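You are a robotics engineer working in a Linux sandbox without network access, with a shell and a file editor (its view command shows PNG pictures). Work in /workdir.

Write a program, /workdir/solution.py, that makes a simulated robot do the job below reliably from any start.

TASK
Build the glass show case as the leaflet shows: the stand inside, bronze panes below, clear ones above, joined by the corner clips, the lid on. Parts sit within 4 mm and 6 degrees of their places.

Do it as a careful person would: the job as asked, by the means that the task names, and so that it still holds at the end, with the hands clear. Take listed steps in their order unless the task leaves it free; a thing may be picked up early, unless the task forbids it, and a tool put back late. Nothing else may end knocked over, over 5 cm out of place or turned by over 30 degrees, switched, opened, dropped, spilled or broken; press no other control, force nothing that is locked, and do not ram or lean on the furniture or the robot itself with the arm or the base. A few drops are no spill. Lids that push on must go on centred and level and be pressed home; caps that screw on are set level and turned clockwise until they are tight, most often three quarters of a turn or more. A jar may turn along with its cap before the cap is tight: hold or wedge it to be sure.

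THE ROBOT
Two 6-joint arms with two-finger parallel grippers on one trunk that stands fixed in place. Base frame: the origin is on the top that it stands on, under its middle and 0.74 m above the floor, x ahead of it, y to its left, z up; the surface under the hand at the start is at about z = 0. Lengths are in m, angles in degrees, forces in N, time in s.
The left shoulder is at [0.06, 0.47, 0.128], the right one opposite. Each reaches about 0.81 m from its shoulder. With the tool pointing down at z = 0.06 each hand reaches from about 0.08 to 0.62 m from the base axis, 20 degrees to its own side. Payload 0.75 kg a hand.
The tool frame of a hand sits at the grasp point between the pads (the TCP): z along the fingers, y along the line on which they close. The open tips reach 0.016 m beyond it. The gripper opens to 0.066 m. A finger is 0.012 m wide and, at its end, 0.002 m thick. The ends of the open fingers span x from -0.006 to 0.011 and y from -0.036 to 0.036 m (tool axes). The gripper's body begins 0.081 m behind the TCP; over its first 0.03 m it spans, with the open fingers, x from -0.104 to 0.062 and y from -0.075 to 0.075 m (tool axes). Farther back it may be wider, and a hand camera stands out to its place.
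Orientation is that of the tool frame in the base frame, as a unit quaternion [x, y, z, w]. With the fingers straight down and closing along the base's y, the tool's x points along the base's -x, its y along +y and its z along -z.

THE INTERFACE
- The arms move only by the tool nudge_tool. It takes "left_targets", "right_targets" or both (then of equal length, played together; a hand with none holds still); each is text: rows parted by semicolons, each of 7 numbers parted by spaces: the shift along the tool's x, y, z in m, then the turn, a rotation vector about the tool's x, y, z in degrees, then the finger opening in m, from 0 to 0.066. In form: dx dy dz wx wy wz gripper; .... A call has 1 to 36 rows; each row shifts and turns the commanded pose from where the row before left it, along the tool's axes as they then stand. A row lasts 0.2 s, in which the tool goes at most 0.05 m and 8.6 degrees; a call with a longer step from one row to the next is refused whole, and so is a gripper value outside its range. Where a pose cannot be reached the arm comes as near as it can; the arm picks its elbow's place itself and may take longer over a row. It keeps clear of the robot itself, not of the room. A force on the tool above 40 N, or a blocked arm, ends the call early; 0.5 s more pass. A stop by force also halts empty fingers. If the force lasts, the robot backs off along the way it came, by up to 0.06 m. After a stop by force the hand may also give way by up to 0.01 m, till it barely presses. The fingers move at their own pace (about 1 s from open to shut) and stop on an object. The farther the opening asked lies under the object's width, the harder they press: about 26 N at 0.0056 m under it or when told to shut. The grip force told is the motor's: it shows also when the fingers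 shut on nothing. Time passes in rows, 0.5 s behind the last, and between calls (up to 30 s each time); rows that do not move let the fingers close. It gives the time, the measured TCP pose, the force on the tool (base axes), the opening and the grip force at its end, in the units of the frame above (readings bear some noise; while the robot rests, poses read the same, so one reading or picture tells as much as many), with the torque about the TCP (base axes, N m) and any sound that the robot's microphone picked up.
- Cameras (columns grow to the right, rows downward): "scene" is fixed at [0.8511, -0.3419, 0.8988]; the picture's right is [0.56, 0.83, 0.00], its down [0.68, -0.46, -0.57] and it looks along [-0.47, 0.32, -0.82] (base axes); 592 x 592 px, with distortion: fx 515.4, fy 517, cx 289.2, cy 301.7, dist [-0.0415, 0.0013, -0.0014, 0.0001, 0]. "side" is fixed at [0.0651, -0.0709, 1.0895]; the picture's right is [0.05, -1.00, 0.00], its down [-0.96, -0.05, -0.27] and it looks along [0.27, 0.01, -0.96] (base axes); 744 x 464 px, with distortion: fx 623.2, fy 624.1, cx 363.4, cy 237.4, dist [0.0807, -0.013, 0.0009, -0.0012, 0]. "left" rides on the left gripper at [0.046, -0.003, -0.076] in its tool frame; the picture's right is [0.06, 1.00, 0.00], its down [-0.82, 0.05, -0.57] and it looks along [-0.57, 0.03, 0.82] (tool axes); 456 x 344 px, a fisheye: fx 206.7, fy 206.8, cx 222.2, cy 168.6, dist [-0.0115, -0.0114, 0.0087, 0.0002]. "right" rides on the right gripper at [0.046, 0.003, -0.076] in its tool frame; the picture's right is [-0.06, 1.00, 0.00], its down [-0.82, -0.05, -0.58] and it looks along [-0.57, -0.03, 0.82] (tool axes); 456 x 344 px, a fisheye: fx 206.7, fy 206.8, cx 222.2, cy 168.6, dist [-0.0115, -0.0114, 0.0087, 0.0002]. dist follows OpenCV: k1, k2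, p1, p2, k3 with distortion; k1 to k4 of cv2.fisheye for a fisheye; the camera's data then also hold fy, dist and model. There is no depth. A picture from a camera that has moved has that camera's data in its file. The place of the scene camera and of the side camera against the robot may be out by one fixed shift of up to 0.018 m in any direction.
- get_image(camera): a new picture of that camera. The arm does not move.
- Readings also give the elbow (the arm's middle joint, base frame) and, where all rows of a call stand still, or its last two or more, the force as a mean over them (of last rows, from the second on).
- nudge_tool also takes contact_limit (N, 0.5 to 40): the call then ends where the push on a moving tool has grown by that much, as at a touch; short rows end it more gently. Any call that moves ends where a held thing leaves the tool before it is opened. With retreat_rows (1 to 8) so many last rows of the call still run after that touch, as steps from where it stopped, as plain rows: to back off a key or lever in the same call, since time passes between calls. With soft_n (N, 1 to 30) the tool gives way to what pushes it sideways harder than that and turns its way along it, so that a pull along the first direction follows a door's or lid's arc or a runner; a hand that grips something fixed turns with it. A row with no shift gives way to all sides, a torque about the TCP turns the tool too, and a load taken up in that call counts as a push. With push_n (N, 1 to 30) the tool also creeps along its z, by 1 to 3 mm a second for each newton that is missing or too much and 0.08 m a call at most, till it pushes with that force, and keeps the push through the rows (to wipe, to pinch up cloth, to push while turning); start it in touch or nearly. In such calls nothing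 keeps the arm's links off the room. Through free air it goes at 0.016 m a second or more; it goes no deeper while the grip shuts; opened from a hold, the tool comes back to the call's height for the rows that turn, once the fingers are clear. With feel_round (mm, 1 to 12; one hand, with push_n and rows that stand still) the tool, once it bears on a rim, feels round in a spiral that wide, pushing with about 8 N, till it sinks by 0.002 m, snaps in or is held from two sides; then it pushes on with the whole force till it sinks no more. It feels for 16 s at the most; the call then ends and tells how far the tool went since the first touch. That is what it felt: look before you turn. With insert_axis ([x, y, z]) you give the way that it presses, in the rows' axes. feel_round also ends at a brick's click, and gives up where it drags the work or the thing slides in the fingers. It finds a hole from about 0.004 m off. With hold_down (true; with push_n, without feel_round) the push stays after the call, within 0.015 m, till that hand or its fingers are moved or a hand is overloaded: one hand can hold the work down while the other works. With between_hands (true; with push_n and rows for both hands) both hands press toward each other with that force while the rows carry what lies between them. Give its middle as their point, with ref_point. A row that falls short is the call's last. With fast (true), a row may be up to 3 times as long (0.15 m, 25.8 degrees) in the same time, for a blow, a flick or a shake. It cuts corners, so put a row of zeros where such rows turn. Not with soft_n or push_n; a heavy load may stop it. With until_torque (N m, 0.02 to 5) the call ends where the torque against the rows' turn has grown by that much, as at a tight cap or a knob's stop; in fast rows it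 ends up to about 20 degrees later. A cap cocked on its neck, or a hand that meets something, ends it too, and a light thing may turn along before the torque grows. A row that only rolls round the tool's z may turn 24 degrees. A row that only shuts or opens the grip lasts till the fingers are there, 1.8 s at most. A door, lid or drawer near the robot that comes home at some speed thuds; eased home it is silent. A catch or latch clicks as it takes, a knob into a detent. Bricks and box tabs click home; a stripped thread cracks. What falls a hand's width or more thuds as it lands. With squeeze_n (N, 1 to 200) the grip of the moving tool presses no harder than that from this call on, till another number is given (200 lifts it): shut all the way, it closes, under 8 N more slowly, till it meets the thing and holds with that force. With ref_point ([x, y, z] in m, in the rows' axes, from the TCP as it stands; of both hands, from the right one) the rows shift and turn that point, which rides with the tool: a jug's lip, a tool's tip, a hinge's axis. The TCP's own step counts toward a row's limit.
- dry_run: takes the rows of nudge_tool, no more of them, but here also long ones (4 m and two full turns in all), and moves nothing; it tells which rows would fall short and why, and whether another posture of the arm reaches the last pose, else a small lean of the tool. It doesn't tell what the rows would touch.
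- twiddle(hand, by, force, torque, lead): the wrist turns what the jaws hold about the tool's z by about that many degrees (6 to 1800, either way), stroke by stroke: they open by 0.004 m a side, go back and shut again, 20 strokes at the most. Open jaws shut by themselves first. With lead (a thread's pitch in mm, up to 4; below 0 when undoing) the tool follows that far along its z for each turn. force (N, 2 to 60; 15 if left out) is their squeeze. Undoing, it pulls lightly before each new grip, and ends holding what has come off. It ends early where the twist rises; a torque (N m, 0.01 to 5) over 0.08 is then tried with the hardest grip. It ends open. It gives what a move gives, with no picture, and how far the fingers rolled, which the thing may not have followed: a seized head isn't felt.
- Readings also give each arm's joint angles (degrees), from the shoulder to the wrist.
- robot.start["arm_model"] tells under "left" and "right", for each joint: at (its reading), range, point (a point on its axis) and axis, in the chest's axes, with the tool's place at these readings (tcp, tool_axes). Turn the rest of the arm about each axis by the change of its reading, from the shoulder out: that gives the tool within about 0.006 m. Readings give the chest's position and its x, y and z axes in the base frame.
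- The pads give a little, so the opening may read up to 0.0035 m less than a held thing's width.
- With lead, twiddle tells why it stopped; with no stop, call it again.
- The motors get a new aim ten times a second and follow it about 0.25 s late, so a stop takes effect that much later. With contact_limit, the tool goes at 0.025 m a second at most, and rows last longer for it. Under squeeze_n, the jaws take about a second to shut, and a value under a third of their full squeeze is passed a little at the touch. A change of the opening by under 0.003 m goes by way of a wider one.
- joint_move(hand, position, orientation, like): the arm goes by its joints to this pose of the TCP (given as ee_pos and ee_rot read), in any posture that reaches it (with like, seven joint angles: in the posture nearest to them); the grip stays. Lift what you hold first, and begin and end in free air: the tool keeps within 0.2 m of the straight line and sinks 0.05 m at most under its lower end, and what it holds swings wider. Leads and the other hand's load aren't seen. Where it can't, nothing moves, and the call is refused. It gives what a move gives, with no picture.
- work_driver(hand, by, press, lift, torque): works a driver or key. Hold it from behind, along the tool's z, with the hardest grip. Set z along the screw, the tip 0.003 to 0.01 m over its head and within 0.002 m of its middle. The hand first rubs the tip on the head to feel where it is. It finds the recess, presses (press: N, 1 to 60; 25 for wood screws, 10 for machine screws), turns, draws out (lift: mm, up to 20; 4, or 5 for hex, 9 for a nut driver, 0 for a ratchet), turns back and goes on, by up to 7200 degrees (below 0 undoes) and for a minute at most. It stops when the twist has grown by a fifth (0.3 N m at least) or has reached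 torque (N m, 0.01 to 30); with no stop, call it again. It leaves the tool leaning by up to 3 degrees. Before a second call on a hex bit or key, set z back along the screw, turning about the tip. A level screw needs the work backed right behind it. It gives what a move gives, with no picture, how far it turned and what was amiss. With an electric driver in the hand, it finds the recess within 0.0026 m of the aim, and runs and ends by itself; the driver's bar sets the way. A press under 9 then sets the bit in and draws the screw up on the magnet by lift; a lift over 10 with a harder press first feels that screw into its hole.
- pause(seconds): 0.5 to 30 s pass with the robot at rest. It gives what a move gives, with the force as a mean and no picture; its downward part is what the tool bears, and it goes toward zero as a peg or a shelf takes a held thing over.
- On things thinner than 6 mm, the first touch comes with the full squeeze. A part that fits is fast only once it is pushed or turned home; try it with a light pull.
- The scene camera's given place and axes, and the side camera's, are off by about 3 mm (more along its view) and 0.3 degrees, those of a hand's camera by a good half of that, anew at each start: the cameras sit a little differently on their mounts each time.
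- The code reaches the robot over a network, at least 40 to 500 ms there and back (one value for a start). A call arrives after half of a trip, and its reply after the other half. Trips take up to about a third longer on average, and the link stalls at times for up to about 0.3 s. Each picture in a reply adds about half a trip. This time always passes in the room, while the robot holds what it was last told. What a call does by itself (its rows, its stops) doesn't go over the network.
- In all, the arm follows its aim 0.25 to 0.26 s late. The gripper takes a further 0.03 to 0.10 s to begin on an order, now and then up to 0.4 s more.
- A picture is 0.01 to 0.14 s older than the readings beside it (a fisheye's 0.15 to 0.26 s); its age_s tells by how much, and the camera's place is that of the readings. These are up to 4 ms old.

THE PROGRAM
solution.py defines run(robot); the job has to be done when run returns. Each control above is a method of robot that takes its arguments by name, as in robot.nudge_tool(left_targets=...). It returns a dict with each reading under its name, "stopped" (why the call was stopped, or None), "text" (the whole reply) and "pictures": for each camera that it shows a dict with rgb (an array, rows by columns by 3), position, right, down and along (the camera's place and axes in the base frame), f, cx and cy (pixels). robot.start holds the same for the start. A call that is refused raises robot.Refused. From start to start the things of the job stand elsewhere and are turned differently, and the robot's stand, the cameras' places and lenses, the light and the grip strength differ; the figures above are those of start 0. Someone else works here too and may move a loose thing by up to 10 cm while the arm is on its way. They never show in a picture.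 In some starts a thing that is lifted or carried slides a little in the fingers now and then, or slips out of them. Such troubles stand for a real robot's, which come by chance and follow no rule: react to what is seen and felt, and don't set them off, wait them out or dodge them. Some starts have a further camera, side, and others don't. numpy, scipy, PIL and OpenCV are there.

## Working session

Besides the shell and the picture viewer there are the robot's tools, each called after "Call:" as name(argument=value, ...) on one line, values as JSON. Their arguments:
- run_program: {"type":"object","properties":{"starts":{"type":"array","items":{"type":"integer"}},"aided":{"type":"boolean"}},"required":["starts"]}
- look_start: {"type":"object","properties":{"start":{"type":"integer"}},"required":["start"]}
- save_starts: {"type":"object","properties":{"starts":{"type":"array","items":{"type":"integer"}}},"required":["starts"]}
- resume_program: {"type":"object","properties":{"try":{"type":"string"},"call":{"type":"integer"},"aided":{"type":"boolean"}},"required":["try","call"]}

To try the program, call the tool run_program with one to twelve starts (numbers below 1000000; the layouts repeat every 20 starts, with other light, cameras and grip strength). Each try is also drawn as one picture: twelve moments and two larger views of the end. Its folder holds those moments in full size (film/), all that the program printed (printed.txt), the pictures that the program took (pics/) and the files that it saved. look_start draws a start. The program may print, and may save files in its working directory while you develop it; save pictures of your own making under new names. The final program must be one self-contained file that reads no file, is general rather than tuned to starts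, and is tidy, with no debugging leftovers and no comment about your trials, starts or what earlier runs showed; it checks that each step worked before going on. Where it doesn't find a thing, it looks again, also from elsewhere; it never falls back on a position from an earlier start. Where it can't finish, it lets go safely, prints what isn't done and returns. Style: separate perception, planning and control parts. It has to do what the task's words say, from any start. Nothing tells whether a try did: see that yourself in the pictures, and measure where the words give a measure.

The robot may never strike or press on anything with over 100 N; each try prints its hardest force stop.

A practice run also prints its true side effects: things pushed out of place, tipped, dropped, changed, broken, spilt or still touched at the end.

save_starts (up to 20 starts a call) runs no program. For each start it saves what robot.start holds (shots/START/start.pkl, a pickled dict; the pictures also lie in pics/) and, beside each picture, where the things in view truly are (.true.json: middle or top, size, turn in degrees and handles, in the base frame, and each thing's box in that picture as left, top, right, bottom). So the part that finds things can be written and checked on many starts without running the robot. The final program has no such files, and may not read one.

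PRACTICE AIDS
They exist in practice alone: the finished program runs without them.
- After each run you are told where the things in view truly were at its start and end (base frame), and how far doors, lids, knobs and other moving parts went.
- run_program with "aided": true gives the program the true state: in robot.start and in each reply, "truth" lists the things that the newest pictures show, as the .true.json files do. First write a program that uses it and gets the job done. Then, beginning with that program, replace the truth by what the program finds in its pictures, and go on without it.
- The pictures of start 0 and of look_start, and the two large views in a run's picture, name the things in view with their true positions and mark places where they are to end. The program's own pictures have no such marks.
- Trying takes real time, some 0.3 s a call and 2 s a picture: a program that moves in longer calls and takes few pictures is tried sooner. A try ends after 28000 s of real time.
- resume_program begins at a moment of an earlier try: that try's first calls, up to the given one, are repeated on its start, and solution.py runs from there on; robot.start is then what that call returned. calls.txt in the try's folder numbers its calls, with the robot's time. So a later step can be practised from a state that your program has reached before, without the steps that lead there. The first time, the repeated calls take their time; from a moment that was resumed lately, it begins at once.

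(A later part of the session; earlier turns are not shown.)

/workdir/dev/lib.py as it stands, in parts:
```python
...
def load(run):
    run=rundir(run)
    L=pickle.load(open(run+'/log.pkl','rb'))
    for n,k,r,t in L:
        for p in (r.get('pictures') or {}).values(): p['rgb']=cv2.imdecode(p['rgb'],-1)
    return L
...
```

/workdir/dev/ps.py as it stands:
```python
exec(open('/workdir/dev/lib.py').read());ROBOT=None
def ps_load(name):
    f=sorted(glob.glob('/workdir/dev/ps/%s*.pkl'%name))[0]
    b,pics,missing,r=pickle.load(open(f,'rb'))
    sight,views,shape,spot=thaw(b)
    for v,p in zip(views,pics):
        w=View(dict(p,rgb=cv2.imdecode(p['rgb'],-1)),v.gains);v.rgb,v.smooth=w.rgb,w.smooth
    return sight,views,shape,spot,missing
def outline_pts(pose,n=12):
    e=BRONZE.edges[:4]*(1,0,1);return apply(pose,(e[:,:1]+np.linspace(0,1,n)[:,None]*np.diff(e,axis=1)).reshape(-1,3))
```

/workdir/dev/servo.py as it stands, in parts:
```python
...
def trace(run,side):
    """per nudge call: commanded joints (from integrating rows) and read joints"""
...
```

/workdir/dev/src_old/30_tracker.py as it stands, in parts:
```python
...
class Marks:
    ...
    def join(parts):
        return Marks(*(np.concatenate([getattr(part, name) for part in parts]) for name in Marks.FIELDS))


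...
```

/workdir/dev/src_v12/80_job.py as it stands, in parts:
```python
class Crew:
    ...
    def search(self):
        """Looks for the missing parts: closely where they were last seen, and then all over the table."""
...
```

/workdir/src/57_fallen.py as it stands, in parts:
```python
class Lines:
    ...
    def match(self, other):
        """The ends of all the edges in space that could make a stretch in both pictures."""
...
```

```bash
cd /workdir; cat src/65_choices.py
```

```text
def awkwardness(joints):
    """How near a posture is to a stretched or folded elbow and to the wrist's limits."""
    elbow, twist, pitch, roll = np.degrees(joints[2:])
    excess = [(60 - elbow) / 20, (elbow - 142) / 12, (pitch - 103) / 15, (35 - pitch) / 15, (abs(roll) - 145) / 20, (abs(twist) - 120) / 30]
    return (np.maximum(excess, 0) ** 2).sum()


def sameness(target, camera, others):
    """By what angle a camera looks at the target too much like the most similar of some other cameras."""
    sights = unit([target - pose[:3, 3] for pose in [camera, *others]])
    return np.maximum(0, 40 * DEG - np.arccos(np.clip(sights[1:] @ sights[0], -1, 1))).max(initial=0)


def watching(hand, room, hiders, points, doubts, unlike):
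    """Postures from which the hand's camera best tells where some points lie, the best first.

    doubts: for each part that bears on the points its shape, its pose and the information that there is on the pose.
    """
    def cost(effort, joints):
        camera, variance = hand.model.camera(joints), 0
        for shape, pose, known in doubts:
            near = points[np.argsort(np.linalg.norm(points - shape.body.at(pose).points.mean(0), axis=1))]
            levers = swing(apply(inverse(pose), near if shape is doubts[0][0] else near[:1]))
            covariance = np.linalg.inv(known + hand.lens.information(camera, shape, pose, hiders))
            variance += np.einsum("nij,jk,nik,i->n", levers, covariance, levers, (1, 1, 0.3)).mean()
        return np.log(variance) + 0.4 * effort + 2 * sameness(points.mean(0), camera, unlike)

    ways = vantages(hand, room, points.mean(0), (0.16, 0.2, 0.25, 0.31), (12, 25, 38, 52, 68))
    return [joints for _, joints in cheapest_first((cost(effort, joints), joints) for effort, joints in ways)]


Transfer = collections.namedtuple("Transfer", "cost hand grip goal final passing", defaults=(None,) * 5)
Passing = collections.namedtuple("Passing", "giver grip pose")
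NO_WAY = Transfer(np.inf)
LIFT, STAND_OFF = 34 * MM, 42 * MM


def headroom(part_top, tool, width):
    """How far the hand must rise for its fingertips to clear a height."""
    return part_top + 14 * MM - apply(tool, fingers(round(width / MM)).points)[:, 2].min()


def opening_for(shape, grip):
    return min(WIDE_OPEN, grip.width + shape.play)


class Planner:
    """Chooses the hand, the grip and the goal for moving one part."""

    def __init__(self, world, hands, part):
        self.world, self.hands, self.part, self.shape = world, hands, part, part.shape
        self.obstacles = world.obstacles([part])
        self.known, self.barred = {}, []

    def strain(self, hand, grip, pose, carried):
        """The cost of reaching down to a part in this pose, and of holding it this much higher; inf if it cannot be."""
        tool, opening = pose @ grip.tool, opening_for(self.shape, grip)
        key = (hand.side, grip.width, carried, (tool.round(4) + 0).tobytes())
            self.known[key] = np.inf
            low = posture(hand, tool) if tool[2, 2] < -0.3 and abs(tool[2, 1]) < 0.2 else None
            if low is not None:
                rise = max(carried, headroom(apply(pose, self.shape.body.points)[:, 2].max(), tool, opening))
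                high = posture(hand, raised(tool, rise))
                room = Room(hand, self.obstacles, opening)
                clearance = -1 if high is None else min(room.clearance(low), room.clearance(high))
                if clearance > 2 * MM:
                    lean = np.arccos(min(1, -tool[2, 2]))
                    self.known[key] = awkwardness(low) + (4 * MM / clearance) ** 2 + 0.7 * lean ** 2 + 0.2 * awkwardness(high)

    def carried(self, final):
        """How high over its goal the part arrives."""
        return self.shape.depth + 29 * MM if final else LIFT

    def holds(self, pose=None):
        """The ways in which the part can be taken where it is, or in another pose; each a cost, a hand and a grip."""
        if pose is None and self.part.holder is not None:
            return [(0, self.part.holder, self.part.holder.present_grip())]
        pose = self.part.pose if pose is None else pose
        ways = [(self.strain(hand, grip, pose, LIFT) + self.reluctance(hand, grip, pose), hand, grip)
                for hand in self.hands for grip in self.shape.grips]
        return cheapest_first(way for way in ways if way[0] < np.inf)

    def reluctance(self, hand, grip, pose):
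        """The cost of reaching across the case, of a makeshift grip, and of grips like those that led nowhere."""
        across = pose[1, 3] * hand.arm.shoulder[1] < 0
        alike = [np.inf if grip is way.grip else 0.4 for way in self.barred + self.part.failures if way.hand is hand]
        return 1.2 * across + self.shape.makeshift(grip) + sum(alike)

    def has_route(self, transfer):
        hand, grip = transfer.hand, transfer.grip
        start = raised(self.part.pose, LIFT) if transfer.passing is None else transfer.passing.pose
        start = hand.joints if hand is self.part.holder else posture(hand, start @ grip.tool)
        goal = posture(hand, raised(transfer.goal @ grip.tool, self.carried(transfer.final)))
        return Room(hand, self.obstacles, grip.width, self.shape.body.at(inverse(grip.tool))).route(start, goal) is not None

    def best(self, holds, poses, final):
        """The best way from one of the holds to one of the poses, however the part is turned in it."""
        best, goals = NO_WAY, [pose @ twin for pose in poses for twin in self.shape.twins]
        if self.part.holder is not None:
            tried = [way.goal for way in self.barred + [way for way in self.part.failures if not way.final]]
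            goals = [goal for goal in goals if not any(np.allclose(goal, other) for other in tried)]
        for cost, hand, grip in holds:
            if 0.6 * cost < best.cost:
                for goal in goals:
                    total = 0.6 * cost + self.strain(hand, grip, goal, self.carried(final))
                    if total < best.cost:
                        best = Transfer(total, hand, grip, goal, final)
        return best

    def direct(self, place, pose=None):
        return self.best([hold for hold in self.holds(pose) if not self.shape.makeshift(hold[2])], [place], True)

    def free_spots(self):
        """Where the part could be set down, the best first."""
        radius = max(np.linalg.norm(self.shape.body.at(rest).points[:, :2], axis=1).max() for rest in self.shape.rests)
        others = union([self.world.known([self.part]), BENCH.walls])
        shoulders = np.array([apply(hand.model.base(), hand.arm.shoulder)[:2] for hand in self.hands])
        spots = []
        for x, y in corners(np.arange(-0.2, 0.33, 0.02), np.arange(-0.54, 0.55, 0.02)):
            reach = np.linalg.norm(shoulders - (x, y), axis=1).min()
            if 0.2 < reach < 0.48:
                column = cylinder(radius / MM + 8, 0, 60, 8).at(shift(x, y, 0))
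                heights, room = ground_under(column.points), column.gaps(others).min()
                if np.ptp(heights) == 0 and room > 8 * MM:
                    way = np.linalg.norm(self.part.pose[:2, 3] - (x, y))
                    spots.append((abs(reach - 0.32) + 0.2 * way - 2 * min(room, 0.06) - heights[0], x, y, heights[0]))
        chosen = []
        for _, *spot in sorted(spots):
            if all(np.linalg.norm(np.subtract(spot, other)) > 0.07 for other in chosen):
                chosen.append(spot)
        return chosen[:4]

    def resting_poses(self, spot):
        """Poses in which the part could be left at a spot, each with the index of its rest."""
        return [(index, shift(*spot) @ turn(EZ, yaw * DEG) @ rest)
                for index, (rest, turns) in enumerate(zip(self.shape.rests, self.shape.turns)) for yaw in range(0, turns, 20)]

    def regrip(self, place):
        """A way to set the part down so that it can then be built in, or at least lies more nearly right."""
        holds, best = self.holds(), NO_WAY
        now = len(self.shape.rests) - 1 if self.part.holder else self.part.rest()
        for spot in self.free_spots():
            for index, pose in self.resting_poses(spot):
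                first = self.best(holds[:40], [pose], False) if index <= min(now, 1) else NO_WAY
                if first.cost < best.cost:
                    after = min(self.direct(place, pose).cost, 8 + 4 * index if index < now else np.inf)
                    best = min(best, first._replace(cost=first.cost + after), key=lambda way: way.cost)
            if best.cost < 5:
                break
        return best

    def put_away(self):
        """A way to be rid of the part: into a free slot of a rack, or onto a free spot, if need be as it lies or hangs."""
        options, holder = [self.world.free_slots()], self.part.holder
        if self.shape.rests:
            spots, hanging = self.free_spots(), resting(self.shape.body, turn(EY, np.pi) @ holder.hold if holder else self.part.pose)
            options = [[pose for spot in spots for index, pose in self.resting_poses(spot) if index < 2]]
            options += [[shift(*spot) @ turn(EZ, yaw * DEG) @ raised(hanging, drop) for spot in spots for yaw in range(0, 360, 45)]
                        for drop in (0, 5 * MM, 12 * MM)]
        for poses in options:
            for _ in range(6):
                way = self.best(self.holds(), poses, False)
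                if way.hand is None:
                    break
                if self.has_route(way):
                    return way
                self.barred.append(way)
        return NO_WAY

    def relay(self, place):
        """A way for one hand to bring the part and pass it in mid-air to the other, which builds it in."""
        def hand_at(grip):
            return union([fingers(round(opening_for(self.shape, grip) / MM)), PALM]).at(grip.tool)

        onward = [self.best([(self.reluctance(hand, grip, np.eye(4)), hand, grip)], [place], True)
                  for hand in self.hands for grip in self.shape.grips]
        pairs = [(way.cost + 0.6 * cost, way, giver, grip) for way in onward if way.cost < np.inf
                 for cost, giver, grip in self.holds()
                 if giver is not way.hand and hand_at(grip).gaps(hand_at(way.grip)).min() > 9 * MM]
        for cost, way, giver, grip in cheapest_first(pairs)[:6]:
            pose = self.meeting([(giver, grip), (way.hand, way.grip)])
            if pose is not None:
                return way._replace(cost=cost + 2, passing=Passing(giver, grip, pose))
        return NO_WAY

    def meeting(self, grips):
        """A pose in mid-air in which both hands can hold the part, and can draw back from it; or None."""
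        ways = []
        for x, y, z, yaw in corners((-0.15, -0.05, 0.05, 0.15), (-0.1, 0, 0.1), (0.1, 0.18, 0.26), range(0, 360, 15)):
            pose = shift(x, y, z) @ turn(EZ, yaw * DEG)
            postures = [[posture(hand, pose @ grip.tool @ shift(0, 0, -back)) for back in (0, STAND_OFF)] for hand, grip in grips]
            if all(joints is not None for pair in postures for joints in pair):
                ways.append((sum(awkwardness(joints) for pair in postures for joints in pair) + z + (abs(x) < 0.1), pose, postures))
        for _, pose, postures in cheapest_first(ways):
            arms = [outline(hand.model.links(pair[0]), 0.02) for (hand, _), pair in zip(grips, postures)]
            clear = [Room(hand, self.obstacles, 0.03).clearance(joints) for (hand, _), pair in zip(grips, postures) for joints in pair]
            if min(*clear, self.shape.body.at(pose).gaps(self.obstacles).min()) > 25 * MM and arms[0].gaps(arms[1]).min() > 8 * MM:
                return pose
        return None


def choose(world, hands, parts):
    """Which of some parts of one shape to move next, and how."""
    shape = parts[0].shape
    planners, places = [Planner(world, hands, part) for part in parts], world.open_places(shape)
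    for _ in range(10):
        ways = [[planner.direct(place) for place in places] for planner in planners]
        costs = np.minimum([[way.cost for way in row] for row in ways], 20)
        pairs = list(zip(*linear_sum_assignment(costs)))
        row, column = min(pairs, key=lambda pair: (costs[pair] > 10, pair[1] if isinstance(shape, Pane) else costs[pair]))
        way, planner = ways[row][column], planners[row]
        if way.cost > 6 or len(planner.barred) > 1:
            detour = planner.regrip(places[column]) if shape.rests else planner.relay(places[column])
            way = min(way._replace(cost=way.cost + 5 * len(planner.barred)), detour, key=lambda each: each.cost)
        if way.hand is None or planner.has_route(way):
            return planner.part, way
        planner.barred.append(way)
    return planner.part, NO_WAY


def make_room(world, hands, part):
    """For a loose part that cannot be moved as it should: which near part, or else itself, to shift to a free spot, and how."""
    for each in world.lying_near(part, 0.04) + [part]:
        way = NO_WAY if each.shifted else Planner(world, hands, each).put_away()
        if way.hand is not None:
            each.shifted = True
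            return each, way
    return part, NO_WAY
```

```bash
cd /workdir; cat src/70_control.py
```

```text
# ======================================================================================
# Control
# ======================================================================================

class Lag:
    """How far an arm's joints stay off their aims; it is learnt on the way.

    For each joint the terms are: a constant, sag under weight, friction, and friction that grows with weight.
    """

    USUAL = np.radians([(0, 0, 0.15, 0), (-0.17, -0.2, 0.42, 0.13), (0, -0.13, 0.1, 0.08),
                        (0, -0.7, 0.11, 0), (0, -0.6, 0.13, 0), (0, -0.5, 0.13, 0)])
    SPREAD = np.radians([(0.03, 0, 0.05, 0), (0.15, 0.1, 0.2, 0.08), (0.15, 0.06, 0.15, 0.06),
                         (0.04, 0.3, 0.04, 0), (0.04, 0.3, 0.04, 0), (0.04, 0, 0.04, 0)])
    NOISE = np.radians([0.12, 0.16, 0.22, 0.2, 0.25, 0.2])

    def __init__(self, arm):
        self.arm, self.terms, self.covariance = arm, self.USUAL, self.SPREAD[..., None] ** 2 * np.eye(4)

    def factors(self, joints, heading):
        weight = self.arm.weight(joints)
        return np.stack(np.broadcast_arrays(1, weight, heading, heading * np.abs(weight)), 1)

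    def aim_for(self, joints, heading=0):
        """What the motors must be told for the joints to stop at these angles when they come with this heading."""
        return joints + (self.factors(joints, heading) * self.terms).sum(1)

    def learn(self, aim, joints, heading, moved):
        factors = self.factors(joints, heading) * moved[:, None]
        leverage = np.einsum("jab,jb->ja", self.covariance, factors)
        gain = leverage / ((leverage * factors).sum(1) + self.NOISE ** 2)[:, None]
        self.terms = self.terms + gain * np.clip(aim - self.aim_for(joints, heading), -1.2 * DEG, 1.2 * DEG)[:, None]
        self.covariance = self.covariance - gain[..., None] * leverage[:, None] + (0.12 * self.SPREAD[..., None]) ** 2 * np.eye(4)


class Hand:
    """One arm with its gripper: sends it along joint paths, making up for sag and friction."""

    WAIST, SHOULDER, ELBOW, ROLL = np.eye(6)[[0, 1, 2, 5]]

    def __init__(self, robot, side, base, hands):
        self.robot, self.side, self.hands = robot, side, hands
        self.arm = Arm(side, robot.start)
        self.model = Calibration(self.arm, base)
        self.part = self.hold = self.grip = None
        self.read(robot.start)
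        self.aim, self.opening = self.joints, WIDE_OPEN
        self.heading, self.lag = np.zeros(6), Lag(self.arm)
        self.lens = View(robot.start["pictures"][side])
        self.lens.blockers = self.in_own_sight(WIDE_OPEN)

    def read(self, reply):
        self.joints, self.width = self.arm.read(reply), reply[self.side + "_width"]
        self.carry()

    def carry(self):
        if self.part is not None and self.part.holder is self:
            self.part.pose = self.tool() @ self.hold

    def tool(self):
        return self.model.tool(self.joints)

    def expect_camera(self, noise):
        return self.model.expect(lambda x: self.model.camera(self.joints, x), noise)

    def outline(self, joints=None):
        links = self.model.links(self.joints if joints is None else joints)
        return union([outline(links, self.width), TURRET.at(links[0])])

    def in_own_sight(self, width):
        """The parts of the hand that its camera sees, in the camera's frame."""
        return union([fingers(round(width / MM)), RAIL]).at(inverse(self.model.seat()))

    def grasp(self, part, grip, pose):
        """Notes that a part, at about this pose, is in the hand; the pads let it only slide and turn between them."""
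        pad, actual = grip.tool @ shift(*PAD), inverse(pose) @ self.tool() @ shift(*PAD)
        if part.shape.round_grip:
            pad = turn(EZ, np.arctan2(actual[1, 1], actual[0, 1]) - np.arctan2(pad[1, 1], pad[0, 1])) @ pad
        slip = motion_of(inverse(pad) @ actual) * (1, 0, 1, 0, 1, 0)
        self.part, self.grip, self.hold = part, grip, inverse(pad @ motion(slip) @ shift(*-PAD))
        part.holder, part.racked, part.fallen = self, False, False
        self.carry()

    def right_way_up(self, goal):
        """Describes the held part by that twin of it whose z points up at a goal; gives the goal for this twin."""
        twin = max(self.part.shape.twins, key=lambda each: round((goal @ each)[2, 2], 1))
        self.hold, self.grip = self.hold @ twin, self.grip._replace(tool=inverse(twin) @ self.grip.tool)
        self.carry()
        return goal @ twin

    def feels(self, grip):
        """Whether the opening is that of fingers shut on a part with this grip."""
        return max(MM, grip.width - 4.5 * MM) < self.width < grip.width + 2.5 * MM

    def has_lost_part(self):
        return self.part is not None and self.part.holder is self and self.width < MM

    def off_centre(self):
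        """How far the pads hold the part from the planned point."""
        return np.linalg.norm(apply(inverse(self.hold), PAD) - apply(self.grip.tool, PAD))

    def close_on(self, part, grip, error=np.eye(4)):
        """Shuts the fingers on a part; error is how this hand's reckoning differs from that of the part's pose."""
        opening, pose = self.opening, error @ part.pose
        self.set_opening(0, 2)
        if not self.feels(grip):
            self.set_opening(opening)
            raise Trouble(f"the fingers missed the {part.shape.name}")
        self.grasp(part, grip, pose)

    def release(self, play):
        if self.part is not None and self.part.holder is self:
            self.part.holder = None
        self.part = None
        self.set_opening(max(self.opening, self.width + 2 * MM + play))

    def spread_of_part(self, slid=0):
        """The spread of the held part's pose; slid is how much more it may have slid and turned between the pads."""
        return spread_about(self.part.pose, self.tool() @ shift(*PAD), self.part.shape.in_hand + slid)

    def present_grip(self):
        return Grip(inverse(self.hold), self.grip.width)

    def take_reply(self, reply):
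        for hand in self.hands:
            hand.read(reply)

    def synchronise(self):
        """Sets the commanded pose, which the rows build on, to a known one where the hand stands."""
        aim = self.lag.aim_for(self.joints)
        pose = self.arm.tool(aim)
        like = np.insert(np.degrees(aim * self.arm.signs), 2, 0)
        try:
            self.take_reply(self.robot.joint_move(hand=self.side, position=pose[:3, 3].tolist(), like=like.tolist(),
                                                  orientation=Rotation.from_matrix(pose[:3, :3]).as_quat().tolist()))
        except self.robot.Refused:
            aim = self.joints
        self.aim, self.heading = aim, np.zeros(6)

    def send(self, aims):
        """Plays one row for each aim, or more where the step is too long."""
        aims = [each for before, aim in zip([self.aim] + aims, aims) for each in self.leg(before, aim, (0.048, 8.3 * DEG))]
        for first in range(0, len(aims), 36):
            poses = [self.arm.tool(aim) for aim in [self.aim] + aims[first:first + 36]]
            steps = [motion_of(inverse(one) @ other) / np.repeat([1, DEG], 3) for one, other in zip(poses, poses[1:])]
            rows = "; ".join(" ".join(f"{value:.7f}" for value in [*step, self.opening]) for step in steps)
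            try:
                reply = self.robot.nudge_tool(**{self.side + "_targets": rows})
            except self.robot.Refused as refusal:
                self.synchronise()
                raise Trouble(f"the {self.side} arm refused a move: {refusal}") from refusal
            self.aim = aims[first:first + 36][-1]
            self.take_reply(reply)
            if reply["stopped"] or "out of reach" in reply["text"]:
                for hand in self.hands if reply["stopped"] else [self]:
                    hand.synchronise()
                raise Trouble(f"the {self.side} arm: {reply['stopped'] or 'out of reach'}")
            for hand in self.hands:
                if hand.has_lost_part():
                    raise Trouble(f"the {hand.part.shape.name} slipped out of the {hand.side} hand")

    def play(self, path, free):
        """Goes through postures, one for each row; in free air it learns how far the joints fall short."""
        aims, run = [], np.zeros(6)
        for before, joints in zip([self.joints] + path, path):
            step = joints - before
            run = step + run * (run * step >= 0)
            self.heading = np.clip(self.heading + step / (0.06 * DEG), -1, 1)
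            aims += [self.lag.aim_for(each, self.heading) for each in ((joints,) if aims else (before, joints))]
        self.send(aims + aims[-1:])
        if free:
            self.lag.learn(self.aim, self.joints, self.heading, np.abs(run) > 0.5 * DEG)

    def follow(self, waypoints):
        """Goes through joint waypoints in free air, easing in and out at each."""
        path = [self.joints]
        for waypoint in waypoints:
            path += self.leg(path[-1], waypoint)
        self.play(path[1:], True)

    def leg(self, start, end, longest=(0.036, 7.5 * DEG)):
        """Rows between two postures, none with more than the longest shift and turn."""
        count = 1
        while True:
            shares = np.linspace(0, 1, count + 1)
            shares = shares - 0.6 * np.sin(2 * np.pi * shares) / (2 * np.pi) * min(1, 6 / count)
            path = [start + share * (end - start) for share in shares]
            poses = [self.arm.tool(joints) for joints in path]
            steps = np.array([offset(one, other) for one, other in zip(poses, poses[1:])])
            excess = (np.linalg.norm(steps.reshape(-1, 2, 3), axis=2) / longest).max()
            if excess <= 1:
                return path[1:]
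            count = max(count + 1, int(count * excess))

    def glide(self, tools, pace=4 * MM, free=False):
        """Goes in straight lines through tool poses."""
        path = []
        for before, tool in zip([self.tool()] + tools, tools):
            step = offset(before, tool)
            count = int(max(np.linalg.norm(step[:3]), 0.1 * np.linalg.norm(step[3:])) / pace) + 1
            path += [self.model.solve(nudged(before, step * share / count)) for share in range(1, count + 1)]
        if any(joints is None for joints in path):
            raise Trouble(f"the {self.side} arm cannot reach that far")
        self.play(path, free)

    def reach(self, tools, tolerance, pace=6 * MM):
        """Glides through tool poses in free air, and once or twice more to the last while the pads are not there."""
        self.glide(tools, pace, True)
        if np.linalg.norm(self.misses(tools[-1], PAD)) > tolerance + 9 * MM:
            raise Trouble(f"something is in the way of the {self.side} hand")
        for _ in range(2):
            if np.linalg.norm(self.misses(tools[-1], PAD)) > tolerance:
                self.glide(tools[-1:], pace, True)

    def lower(self, tool):
        """Sinks to a tool pose stage by stage, but no farther once something bears the hand up."""
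        heights = np.array([22, 15, 10, 5, 0]) * MM
        for height in heights[heights < self.tool()[2, 3] - tool[2, 3] - 4 * MM]:
            before = self.tool()[2, 3]
            self.glide([raised(tool, height)], 3 * MM)
            if self.tool()[2, 3] > max(tool[2, 3] + height + 5 * MM, before - 4 * MM):
                return

    def misses(self, tool, points, joints=None):
        """How far points of the tool frame are from where they would be at a tool pose."""
        return apply(tool, points) - apply(self.model.tool(self.joints if joints is None else joints), points)

    def nearest(self, tool, points):
        """The joints that bring points of the tool frame nearest to their goals while the elbow stays as it is."""
        joints, moving = self.joints.copy(), self.ELBOW == 0
        weights = 1 / (np.array([0.15, 0.15, 0.6]) * MM * np.sqrt(len(points)))
        for _ in range(3):
            jacobian = np.kron(np.eye(2), self.model.base()[:3, :3]) @ self.arm.jacobian(joints)[:, moving]
            rows = weights[:, None] * swing(points @ tool[:3, :3].T) @ jacobian
            wanted = np.r_[(self.misses(tool, points, joints) * weights).ravel(), offset(self.model.tool(joints), tool)[3:] / DEG]
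            joints[moving] += np.linalg.lstsq(np.r_[rows.reshape(-1, 5), jacobian[3:] / DEG], wanted, rcond=None)[0]
        return joints

    def astray(self, tool, points):
        """How far sideways of their goals a stroke of the shoulder alone would take the points."""
        goal = self.nearest(tool, points)
        stroked = self.joints + self.SHOULDER * (goal - self.joints)
        return np.linalg.norm(self.misses(self.model.tool(goal), points, stroked)[:, :2], axis=1).max()

    def line_up(self, tool, points, tolerance):
        """Sets the wrist and waist so that a stroke of the shoulder alone takes the points to their goals.

        Shoulder and elbow have much friction and rest meanwhile. The wrist takes no small steps, so it gets a jolt.
        """
        trim, light = np.zeros(6), 1 - self.SHOULDER - self.ELBOW
        for attempt in range(4):
            if self.astray(tool, points) < tolerance * (1 + 0.2 * attempt):
                return
            step = light * (self.nearest(tool, points) - self.joints)
            self.heading = self.ROLL + self.WAIST * np.clip(self.heading + step / (0.03 * DEG), -1, 1)
            goal = self.joints + step
            aim = self.lag.aim_for(goal, self.heading * (1 - 0.5 * self.WAIST)) + trim
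            self.send(self.leg(self.aim, aim - 5 * DEG * self.ROLL) + [aim] * 3)
            trim = 0.5 * trim + 0.4 * light * np.clip(goal - self.joints, -0.4 * DEG, 0.4 * DEG)

    def stroke(self, height, point):
        """Lowers a point of the tool frame to a height with the shoulder alone."""
        now, lower = (apply(self.model.tool(self.joints + step * self.SHOULDER), point)[2] for step in (0, DEG))
        angle = (height - now) / (lower - now) * DEG
        taken_up = self.aim + self.SHOULDER * (self.lag.aim_for(self.joints, 1) - self.aim)
        self.send([taken_up + share * angle * self.SHOULDER for share in (0, 0.3, 0.6, 0.85, 1, 1)])
        self.heading = np.where(self.SHOULDER, 1, self.heading)

    def set_opening(self, opening, rows=1):
        self.opening = float(np.clip(opening, 0, WIDE_OPEN))
        self.send([self.aim] * rows)
```

```bash
cd /workdir; while pgrep -f t33.py >/dev/null; do sleep 5; done; cat > dev/t34.py <<'E'
import pickle,numpy as np,sys
R=sorted([r for k in (0,1) for r in pickle.load(open('dev/t33_%d.pkl'%k,'rb'))],key=lambda r:r[0])
def feats(c):
    h,p=c['hit'],c['pts']
    if len(h)==0: return 0,0,0,0
    side=np.where(np.abs(p[:,0])>.0544,(p[:,0]>0)*1,2+(p[:,2]>.05))
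    sides=np.array([h[side==k].sum()/((side==k).sum()+10) for k in range(4)])
    nov=c['dist']>.003
    return h[nov].sum()/(nov.sum()+40),np.sort(sides)[0],np.sort(sides)[1],nov.mean()
if __name__=='__main__':
  rows={True:[],False:[]}
  for name,near,missing,C in R:
    for tr in (True,False):
        cs=[c for c in C if (c['err']<.007)==tr and (tr or c['err']>.007)]
        if cs:
            c=max(cs,key=lambda c:feats(c)[0]);f=feats(c)
            rows[tr].append('%s %3.0f sup %.2f/%3d nov %.2f s0 %.2f s1 %.2f novsh %.2f gap %4.1f st %d twin %3.0f err %3.0f tilt %2.0f'%(name[:7],near*1000,c['sup'],c['n'],*f,c['gap']*1000,c['steady'],c['twin']*1000,c['err']*1000,np.degrees(np.arccos(abs(c['pose'][2,1])))))
  k=lambda s:float(s.split('nov')[1].split()[0])
  print('TRUE',len(rows[True]));print('\n'.join(sorted(rows[True],key=k)[:32]));print('GHOST');print('\n'.join(sorted(rows[False],key=k)[::-1][:32]))
  print('missed:',[(n[:7],int(near*1000)) for n,near,m,C in R if near<.2 and not any(c['err']<.007 for c in C)])
E
python3 dev/t34.py
```

```text
TRUE 89
503_335  45 sup 0.41/239 nov 0.39 s0 0.18 s1 0.35 novsh 0.92 gap  0.5 st 0 twin 126 err   1 tilt 86
503_323  50 sup 0.44/250 nov 0.40 s0 0.32 s1 0.34 novsh 0.91 gap  4.1 st 0 twin 122 err   1 tilt 90
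514_227  67 sup 0.46/187 nov 0.41 s0 0.31 s1 0.33 novsh 0.91 gap -6.5 st 1 twin  38 err   2 tilt 71
503_565 115 sup 0.52/166 nov 0.46 s0 0.35 s1 0.40 novsh 0.97 gap -3.3 st 1 twin 132 err   6 tilt 87
516_189  46 sup 0.48/274 nov 0.46 s0 0.36 s1 0.36 novsh 0.85 gap  1.7 st 1 twin 135 err   1 tilt  6
503_298   1 sup 0.54/159 nov 0.48 s0 0.00 s1 0.35 novsh 1.00 gap -13.3 st 0 twin  85 err   2 tilt 89
503_355 204 sup 0.57/113 nov 0.50 s0 0.22 s1 0.45 novsh 0.93 gap  2.7 st 0 twin 121 err   3 tilt 90
507_523 252 sup 0.52/136 nov 0.51 s0 0.26 s1 0.40 novsh 0.74 gap  2.4 st 1 twin 170 err   1 tilt  1
507_457  19 sup 0.57/294 nov 0.53 s0 0.48 s1 0.51 novsh 0.98 gap  1.9 st 1 twin 182 err   0 tilt 12
507_489   2 sup 0.60/244 nov 0.53 s0 0.46 s1 0.54 novsh 0.61 gap  3.6 st 1 twin 121 err   1 tilt  8
516_237  52 sup 0.57/283 nov 0.53 s0 0.45 s1 0.51 novsh 0.84 gap  3.4 st 1 twin 136 err   1 tilt  6
507_407 137 sup 0.60/184 nov 0.54 s0 0.33 s1 0.59 novsh 0.97 gap  2.4 st 1 twin 129 err   1 tilt 13
507_511 212 sup 0.59/137 nov 0.54 s0 0.33 s1 0.45 novsh 0.79 gap  2.7 st 1 twin 170 err   0 tilt  0
507_434 288 sup 0.68/ 92 nov 0.55 s0 0.49 s1 0.53 novsh 0.97 gap  2.5 st 1 twin 129 err   1 tilt 14
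507_574  48 sup 0.58/271 nov 0.55 s0 0.36 s1 0.59 novsh 0.58 gap  4.8 st 1 twin 122 err   1 tilt  8
514_215 137 sup 0.62/229 nov 0.55 s0 0.39 s1 0.56 novsh 0.75 gap -6.0 st 1 twin  38 err   1 tilt 70
516_225  49 sup 0.57/296 nov 0.55 s0 0.47 s1 0.48 novsh 0.84 gap  3.1 st 1 twin 135 err   1 tilt  6
519_244 128 sup 0.61/174 nov 0.55 s0 0.37 s1 0.49 novsh 0.95 gap  4.4 st 1 twin 181 err   3 tilt  1
503_239  30 sup 0.61/182 nov 0.56 s0 0.30 s1 0.48 novsh 0.98 gap  2.9 st 0 twin  72 err   3 tilt 90
507_535 109 sup 0.60/172 nov 0.56 s0 0.40 s1 0.55 novsh 0.67 gap  2.3 st 1 twin 121 err   1 tilt  8
509_342  93 sup 0.61/238 nov 0.56 s0 0.37 s1 0.60 novsh 1.00 gap  1.8 st 1 twin 110 err   1 tilt 17
514_097   7 sup 0.61/231 nov 0.56 s0 0.45 s1 0.53 novsh 0.92 gap  1.7 st 1 twin 142 err   1 tilt 10
515_247  19 sup 0.57/280 nov 0.57 s0 0.27 s1 0.41 novsh 0.81 gap  2.7 st 0 twin 158 err   1 tilt  0
509_372 156 sup 0.64/209 nov 0.58 s0 0.53 s1 0.53 novsh 1.00 gap  2.6 st 1 twin 123 err   1 tilt 15
503_152 235 sup 0.71/117 nov 0.59 s0 0.23 s1 0.68 novsh 0.77 gap  1.9 st 1 twin 133 err   1 tilt  6
503_589  76 sup 0.64/246 nov 0.59 s0 0.53 s1 0.55 novsh 0.74 gap  3.1 st 1 twin 169 err   0 tilt  0
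509_330  21 sup 0.63/250 nov 0.59 s0 0.44 s1 0.61 novsh 1.00 gap  3.5 st 1 twin 111 err   2 tilt 18
507_394  73 sup 0.65/241 nov 0.60 s0 0.54 s1 0.57 novsh 0.99 gap  2.0 st 1 twin 129 err   1 tilt 14
511_257  39 sup 0.67/151 nov 0.60 s0 0.01 s1 0.23 novsh 0.98 gap  1.5 st 0 twin  78 err   4 tilt 90
507_422 199 sup 0.72/107 nov 0.61 s0 0.51 s1 0.62 novsh 1.00 gap  2.7 st 1 twin 128 err   0 tilt 14
507_473 186 sup 0.65/148 nov 0.62 s0 0.38 s1 0.49 novsh 0.73 gap -7.7 st 1 twin  98 err   1 tilt 39
513_122  67 sup 0.67/185 nov 0.62 s0 0.32 s1 0.66 novsh 0.56 gap -0.8 st 1 twin  89 err   1 tilt 35
GHOST
515_172 154 sup 0.85/122 nov 0.73 s0 0.67 s1 0.73 novsh 1.00 gap  1.6 st 1 twin  13 err 218 tilt  9
515_140  65 sup 0.86/147 nov 0.69 s0 0.53 s1 0.75 novsh 0.60 gap -11.1 st 1 twin   9 err 134 tilt 85
509_372 156 sup 0.77/149 nov 0.69 s0 0.33 s1 0.55 novsh 0.66 gap -10.3 st 1 twin   9 err  85 tilt 85
524_125  83 sup 0.83/ 83 nov 0.67 s0 0.59 s1 0.68 novsh 1.00 gap -2.3 st 1 twin 214 err  11 tilt 24
507_550 161 sup 0.70/164 nov 0.67 s0 0.08 s1 0.51 novsh 0.69 gap -10.7 st 1 twin   9 err  79 tilt 85
507_394  73 sup 0.72/139 nov 0.65 s0 0.31 s1 0.45 novsh 0.68 gap -9.4 st 1 twin   9 err  90 tilt 85
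511_150 414 sup 0.65/236 nov 0.61 s0 0.44 s1 0.51 novsh 0.98 gap  4.4 st 0 twin 127 err 463 tilt 90
513_302   1 sup 0.67/219 nov 0.59 s0 0.38 s1 0.68 novsh 0.74 gap -0.5 st 0 twin 145 err   8 tilt 12
507_473 186 sup 0.65/150 nov 0.59 s0 0.19 s1 0.27 novsh 0.90 gap -6.4 st 0 twin  33 err  77 tilt 72
519_294 113 sup 0.68/128 nov 0.58 s0 0.08 s1 0.29 novsh 0.94 gap -3.0 st 0 twin  82 err  10 tilt 54
515_074  58 sup 0.70/153 nov 0.56 s0 0.30 s1 0.57 novsh 0.37 gap -8.0 st 1 twin   6 err 123 tilt 89
511_182 483 sup 0.61/205 nov 0.55 s0 0.49 s1 0.53 novsh 0.96 gap -1.2 st 0 twin 102 err 431 tilt 79
511_519 442 sup 0.57/217 nov 0.52 s0 0.41 s1 0.46 novsh 0.86 gap  3.5 st 0 twin 125 err 391 tilt 87
511_393 190 sup 0.60/163 nov 0.50 s0 0.40 s1 0.51 novsh 0.91 gap -0.4 st 0 twin 150 err 361 tilt 87
511_323 290 sup 0.55/203 nov 0.50 s0 0.26 s1 0.33 novsh 1.00 gap  4.1 st 0 twin 123 err 341 tilt 89
511_300 410 sup 0.57/175 nov 0.50 s0 0.46 s1 0.49 novsh 0.93 gap -0.3 st 0 twin 125 err 344 tilt 90
503_414 310 sup 0.54/242 nov 0.50 s0 0.19 s1 0.33 novsh 1.00 gap  7.8 st 0 twin  67 err 352 tilt 62
507_434 288 sup 0.57/ 86 nov 0.49 s0 0.16 s1 0.18 novsh 0.85 gap -11.5 st 1 twin  15 err  95 tilt 85
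524_349   1 sup 0.62/ 74 nov 0.48 s0 0.00 s1 0.28 novsh 0.81 gap -9.1 st 1 twin 180 err  14 tilt 14
511_106 335 sup 0.48/136 nov 0.48 s0 0.00 s1 0.05 novsh 0.78 gap -3.6 st 1 twin 130 err 389 tilt 55
509_394 204 sup 0.61/181 nov 0.48 s0 0.48 s1 0.54 novsh 0.56 gap -2.0 st 1 twin  17 err  92 tilt 85
503_239  30 sup 0.52/173 nov 0.48 s0 0.21 s1 0.40 novsh 0.96 gap -0.1 st 0 twin  70 err   8 tilt 89
515_156 120 sup 0.58/151 nov 0.47 s0 0.37 s1 0.44 novsh 0.71 gap -8.5 st 1 twin  10 err  65 tilt 85
503_565 115 sup 0.53/151 nov 0.47 s0 0.20 s1 0.37 novsh 0.98 gap -4.3 st 1 twin 132 err   9 tilt 89
519_266  24 sup 0.50/209 nov 0.46 s0 0.22 s1 0.34 novsh 0.96 gap -7.8 st 1 twin  80 err  16 tilt 52
518_121 172 sup 0.59/172 nov 0.46 s0 0.23 s1 0.52 novsh 0.57 gap -4.0 st 1 twin   9 err 250 tilt 88
511_071 106 sup 0.50/250 nov 0.46 s0 0.35 s1 0.39 novsh 1.00 gap -8.2 st 1 twin 185 err 125 tilt  3
524_253 120 sup 0.50/151 nov 0.45 s0 0.32 s1 0.36 novsh 0.98 gap  1.3 st 1 twin  23 err 163 tilt 89
524_238  71 sup 0.69/ 87 nov 0.45 s0 0.00 s1 0.56 novsh 0.43 gap -9.2 st 1 twin   8 err 158 tilt 89
513_173  10 sup 0.50/267 nov 0.45 s0 0.18 s1 0.53 novsh 0.69 gap -5.1 st 1 twin 192 err  16 tilt  5
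519_282 155 sup 0.54/229 nov 0.44 s0 0.28 s1 0.49 novsh 0.70 gap -2.3 st 1 twin  21 err 114 tilt 88
514_242 271 sup 0.49/173 nov 0.44 s0 0.20 s1 0.41 novsh 1.00 gap  4.3 st 0 twin  66 err 353 tilt 60
missed: [('503_070', 108), ('505_094', 185), ('507_550', 160), ('511_071', 106), ('511_280', 191), ('511_393', 190), ('514_080', 96), ('514_139', 121), ('514_279', 159), ('514_299', 159), ('514_317', 159), ('515_074', 57), ('515_172', 154), ('519_282', 155), ('524_253', 119)]
```

```bash
cd /workdir; python3 - <<'E'
import glob,re,numpy as np
for d in sorted(glob.glob('/workdir/runs/027_*')):
    L=[l.rstrip() for l in open(d+'/trace.txt')]
    kind=None
    for i,l in enumerate(L):
        m=re.match(r'(\d+) PANESEARCH 6 ([\d.]+) at (\S+) (\S+) (\S+) tilt (\d+) err (\S+) (\S+) (\S+)',l)
        if m: e=np.linalg.norm([float(m.group(k)) for k in (7,8,9)]);kind='TRUE' if e<6 else 'NEAR' if e<25 else 'ghost';at=m.group(3,4,5,6)
        if ' SCOOP ' in l or ' DRAG ' in l:
            sup=end=''
            for x in L[i+1:i+40]:
                if 'meas' in x and not sup: sup=re.search(r'sup \S+ n \d+',x).group(0)+' '+x.split(' d ')[1]
                if 'TROUBLE' in x or 'SALVAGED' in x: end=x.split(' ',1)[1][:45];break
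            print(d[-3:],l.split()[0],kind,l.split()[1],'/'.join(at) if kind!='ghost' else '',sup if kind!='ghost' else sup[:14],end if kind!='ghost' else '')
E
```

```text
503 70 ghost SCOOP  sup 0.06 n 50  
503 85 ghost SCOOP  sup 0.85 n 78  
503 105 ghost SCOOP  sup 0.59 n 59  
503 152 TRUE SCOOP -14.1/138.4/40.4/84 sup 0.71 n 62 -0.5 -1.5 0.2 -0.7 0.4 -0.4 SALVAGED
503 239 TRUE SCOOP 72.9/77.2/97.9/0 sup 0.80 n 75 -0.3 -0.3 -0.2 -0.3 -0.1 -0.2 SALVAGED
503 335 ghost SCOOP  sup 0.40 n 56  
503 367 ghost SCOOP  sup 0.62 n 70  
503 414 ghost SCOOP  sup 0.41 n 58  
503 438 ghost SCOOP  sup 0.36 n 75  
503 460 ghost SCOOP  sup 0.15 n 53  
503 475 ghost SCOOP  sup 0.58 n 60  
503 543 NEAR SCOOP 130.4/175.1/85.9/0 sup 0.27 n 54 -0.1 0.1 -0.2 -1.0 0.1 0.2 TROUBLE the fingers missed the bronze pane
503 565 TRUE SCOOP 23.1/131.8/87.6/3 sup 0.62 n 72 -0.0 2.3 -0.1 0.0 -0.2 0.3 SALVAGED
503 589 TRUE SCOOP 76.9/159.1/34.5/90 sup 0.84 n 55 0.2 -0.2 -0.3 -0.0 -0.2 -0.0 SALVAGED
505 94 ghost SCOOP  sup 0.52 n 57  
507 407 ghost SCOOP  sup 0.12 n 50  
507 457 ghost SCOOP  sup 0.05 n 57  
507 473 TRUE DRAG -30.6/-213.3/30.2/78  TROUBLE the clear pane had to be slid to wher
507 489 ghost SCOOP  sup 0.66 n 75  
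507 535 ghost SCOOP  sup 0.15 n 55  
507 598 ghost SCOOP  sup 0.60 n 80  
509 342 TRUE DRAG -12.4/-167.5/33.5/73  TROUBLE the clear pane had to be slid to wher
509 358 ghost SCOOP  sup 0.17 n 46  
509 372 ghost SCOOP  sup 0.25 n 60  
509 394 TRUE DRAG -23.2/-160.7/31.3/75  TROUBLE the clear pane had to be slid to wher
509 410 TRUE SCOOP -14.1/-178.1/33.3/73 sup 0.77 n 59 0.7 -0.0 -0.3 0.3 -0.3 -0.5 SALVAGED
509 466 TRUE SCOOP 15.2/-169.5/33.7/89 sup 0.78 n 62 -0.1 -0.7 -0.1 -0.2 0.1 0.6 SALVAGED
511 71 ghost SCOOP  sup 0.61 n 64  
511 106 ghost SCOOP  sup 0.31 n 53  
511 128 ghost SCOOP  sup 0.83 n 60  
511 150 ghost SCOOP  sup 0.92 n 57  
511 182 ghost SCOOP  sup 0.85 n 78  
511 257 ghost SCOOP  sup 0.50 n 52  
511 280 ghost SCOOP  sup 0.94 n 76  
511 300 ghost SCOOP  sup 0.72 n 77  
511 323 ghost SCOOP  sup 0.49 n 58  
511 345 ghost SCOOP  sup 0.95 n 76  
511 378 ghost SCOOP  sup 0.18 n 50  
511 393 ghost SCOOP  sup 0.36 n 53  
511 415 ghost SCOOP  sup 0.75 n 75  
511 497 ghost SCOOP  sup 0.86 n 76  
511 519 ghost SCOOP  sup 0.82 n 74  
511 542 ghost SCOOP  sup 0.88 n 56  
511 564 ghost SCOOP  sup 0.38 n 56  
511 585 ghost SCOOP  sup 0.85 n 76  
511 607 ghost SCOOP  sup 0.76 n 76  
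511 629 ghost SCOOP  sup 0.92 n 65  
513 152 TRUE SCOOP 89.9/174.4/60.6/55 sup 0.43 n 78 -0.1 3.2 -0.3 -1.4 0.1 -0.2 TROUBLE the fingers missed the bronze pane
513 173 TRUE SCOOP 80.2/174.2/34.3/90 sup 0.73 n 68 0.2 0.5 1.1 0.9 0.0 0.2 SALVAGED
513 196 TRUE SCOOP 71.4/193.6/34.5/90 sup 0.69 n 46 -1.0 -0.1 0.1 -0.0 0.5 -0.1 SALVAGED
514 80 TRUE DRAG -8.6/102.5/44.3/82  TROUBLE the bronze pane had to be slid to whe
514 97 ghost SCOOP  sup 0.35 n 51  
514 119 ghost SCOOP  sup 0.40 n 58  
514 139 ghost SCOOP  sup 0.19 n 53  
514 154 TRUE SCOOP -12.5/82.1/46.4/82 sup 0.70 n 62 -0.0 0.1 0.0 1.0 -0.3 -0.1 SALVAGED
514 227 ghost SCOOP  sup 0.23 n 53  
514 242 ghost SCOOP  sup 0.35 n 53  
514 317 TRUE SCOOP 46.9/155.7/86.6/5 sup 0.46 n 47 -0.5 -0.3 0.4 1.4 -0.5 0.6 SALVAGED
515 74 ghost SCOOP  sup 0.09 n 76  
515 89 ghost SCOOP  sup 0.53 n 50  
515 247 TRUE SCOOP -20.4/163.3/33.8/90 sup 0.78 n 64 -0.0 0.4 -0.2 0.7 -0.3 -0.1 SALVAGED
516 76 TRUE SCOOP -2.4/90.6/44.7/81 sup 0.73 n 64 -0.4 -0.3 1.4 -0.7 1.1 -0.3 SALVAGED
516 130 TRUE SCOOP 5.3/-77.7/49.5/56 sup 0.83 n 42 -0.5 -0.1 0.2 0.3 0.4 0.3 SALVAGED
516 189 ghost SCOOP  sup 0.21 n 50  
516 203 ghost SCOOP  sup 0.40 n 49  
516 237 TRUE SCOOP 13.3/133.4/41.0/84 sup 0.68 n 64 -0.5 -0.2 0.2 -0.0 0.6 -0.9 SALVAGED
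516 314 ghost SCOOP  sup 0.49 n 59  
516 347 ghost SCOOP  sup 0.47 n 58  
516 369 TRUE DRAG 159.7/13.0/18.6/90  TROUBLE the bronze pane had to be slid to whe
516 385 ghost SCOOP  sup 0.57 n 62  
516 407 TRUE SCOOP 170.4/24.6/18.0/90 sup 0.89 n 54 0.0 -0.1 0.5 0.2 0.0 -0.1 SALVAGED
518 121 NEAR SCOOP 46.6/174.7/84.1/0 sup 0.47 n 46 -0.8 0.5 -2.0 -0.9 0.4 -0.3 SALVAGED
519 72 TRUE SCOOP -68.1/60.8/47.5/85 sup 0.73 n 59 -1.5 -5.5 -0.9 -4.7 1.1 0.8 SALVAGED
519 132 NEAR SCOOP 129.1/175.2/85.0/0 sup 0.78 n 42 1.2 0.6 -2.5 -0.2 -0.8 0.8 SALVAGED
519 187 TRUE SCOOP -37.1/222.0/29.1/78 sup 0.93 n 52 0.2 -0.1 0.3 0.1 0.2 0.1 SALVAGED
519 244 TRUE SCOOP 99.5/156.3/33.7/89 sup 0.97 n 49 1.0 -0.5 -0.2 -0.8 -0.6 -0.7 SALVAGED
519 266 ghost SCOOP  sup 0.11 n 58  
519 294 TRUE SCOOP -25.6/-48.6/89.8/36 sup 0.77 n 53 -0.3 -0.5 0.1 0.0 0.0 -0.5 SALVAGED
524 74 NEAR SCOOP 128.9/169.5/85.1/0 sup 0.68 n 46 0.0 3.6 -1.7 -1.1 0.4 -1.7 SALVAGED
524 125 TRUE SCOOP -131.1/-74.1/24.7/66 sup 0.95 n 57 -0.8 0.4 0.1 0.2 0.2 0.2 SALVAGED
524 222 ghost DRAG   
524 238 ghost SCOOP  sup 0.10 n 66  
524 253 ghost SCOOP  sup 0.31 n 75  
524 273 NEAR SCOOP 60.6/-0.2/97.8/2 sup 0.62 n 51 -0.1 -0.2 -0.4 -0.3 0.1 -0.3 SALVAGED
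```

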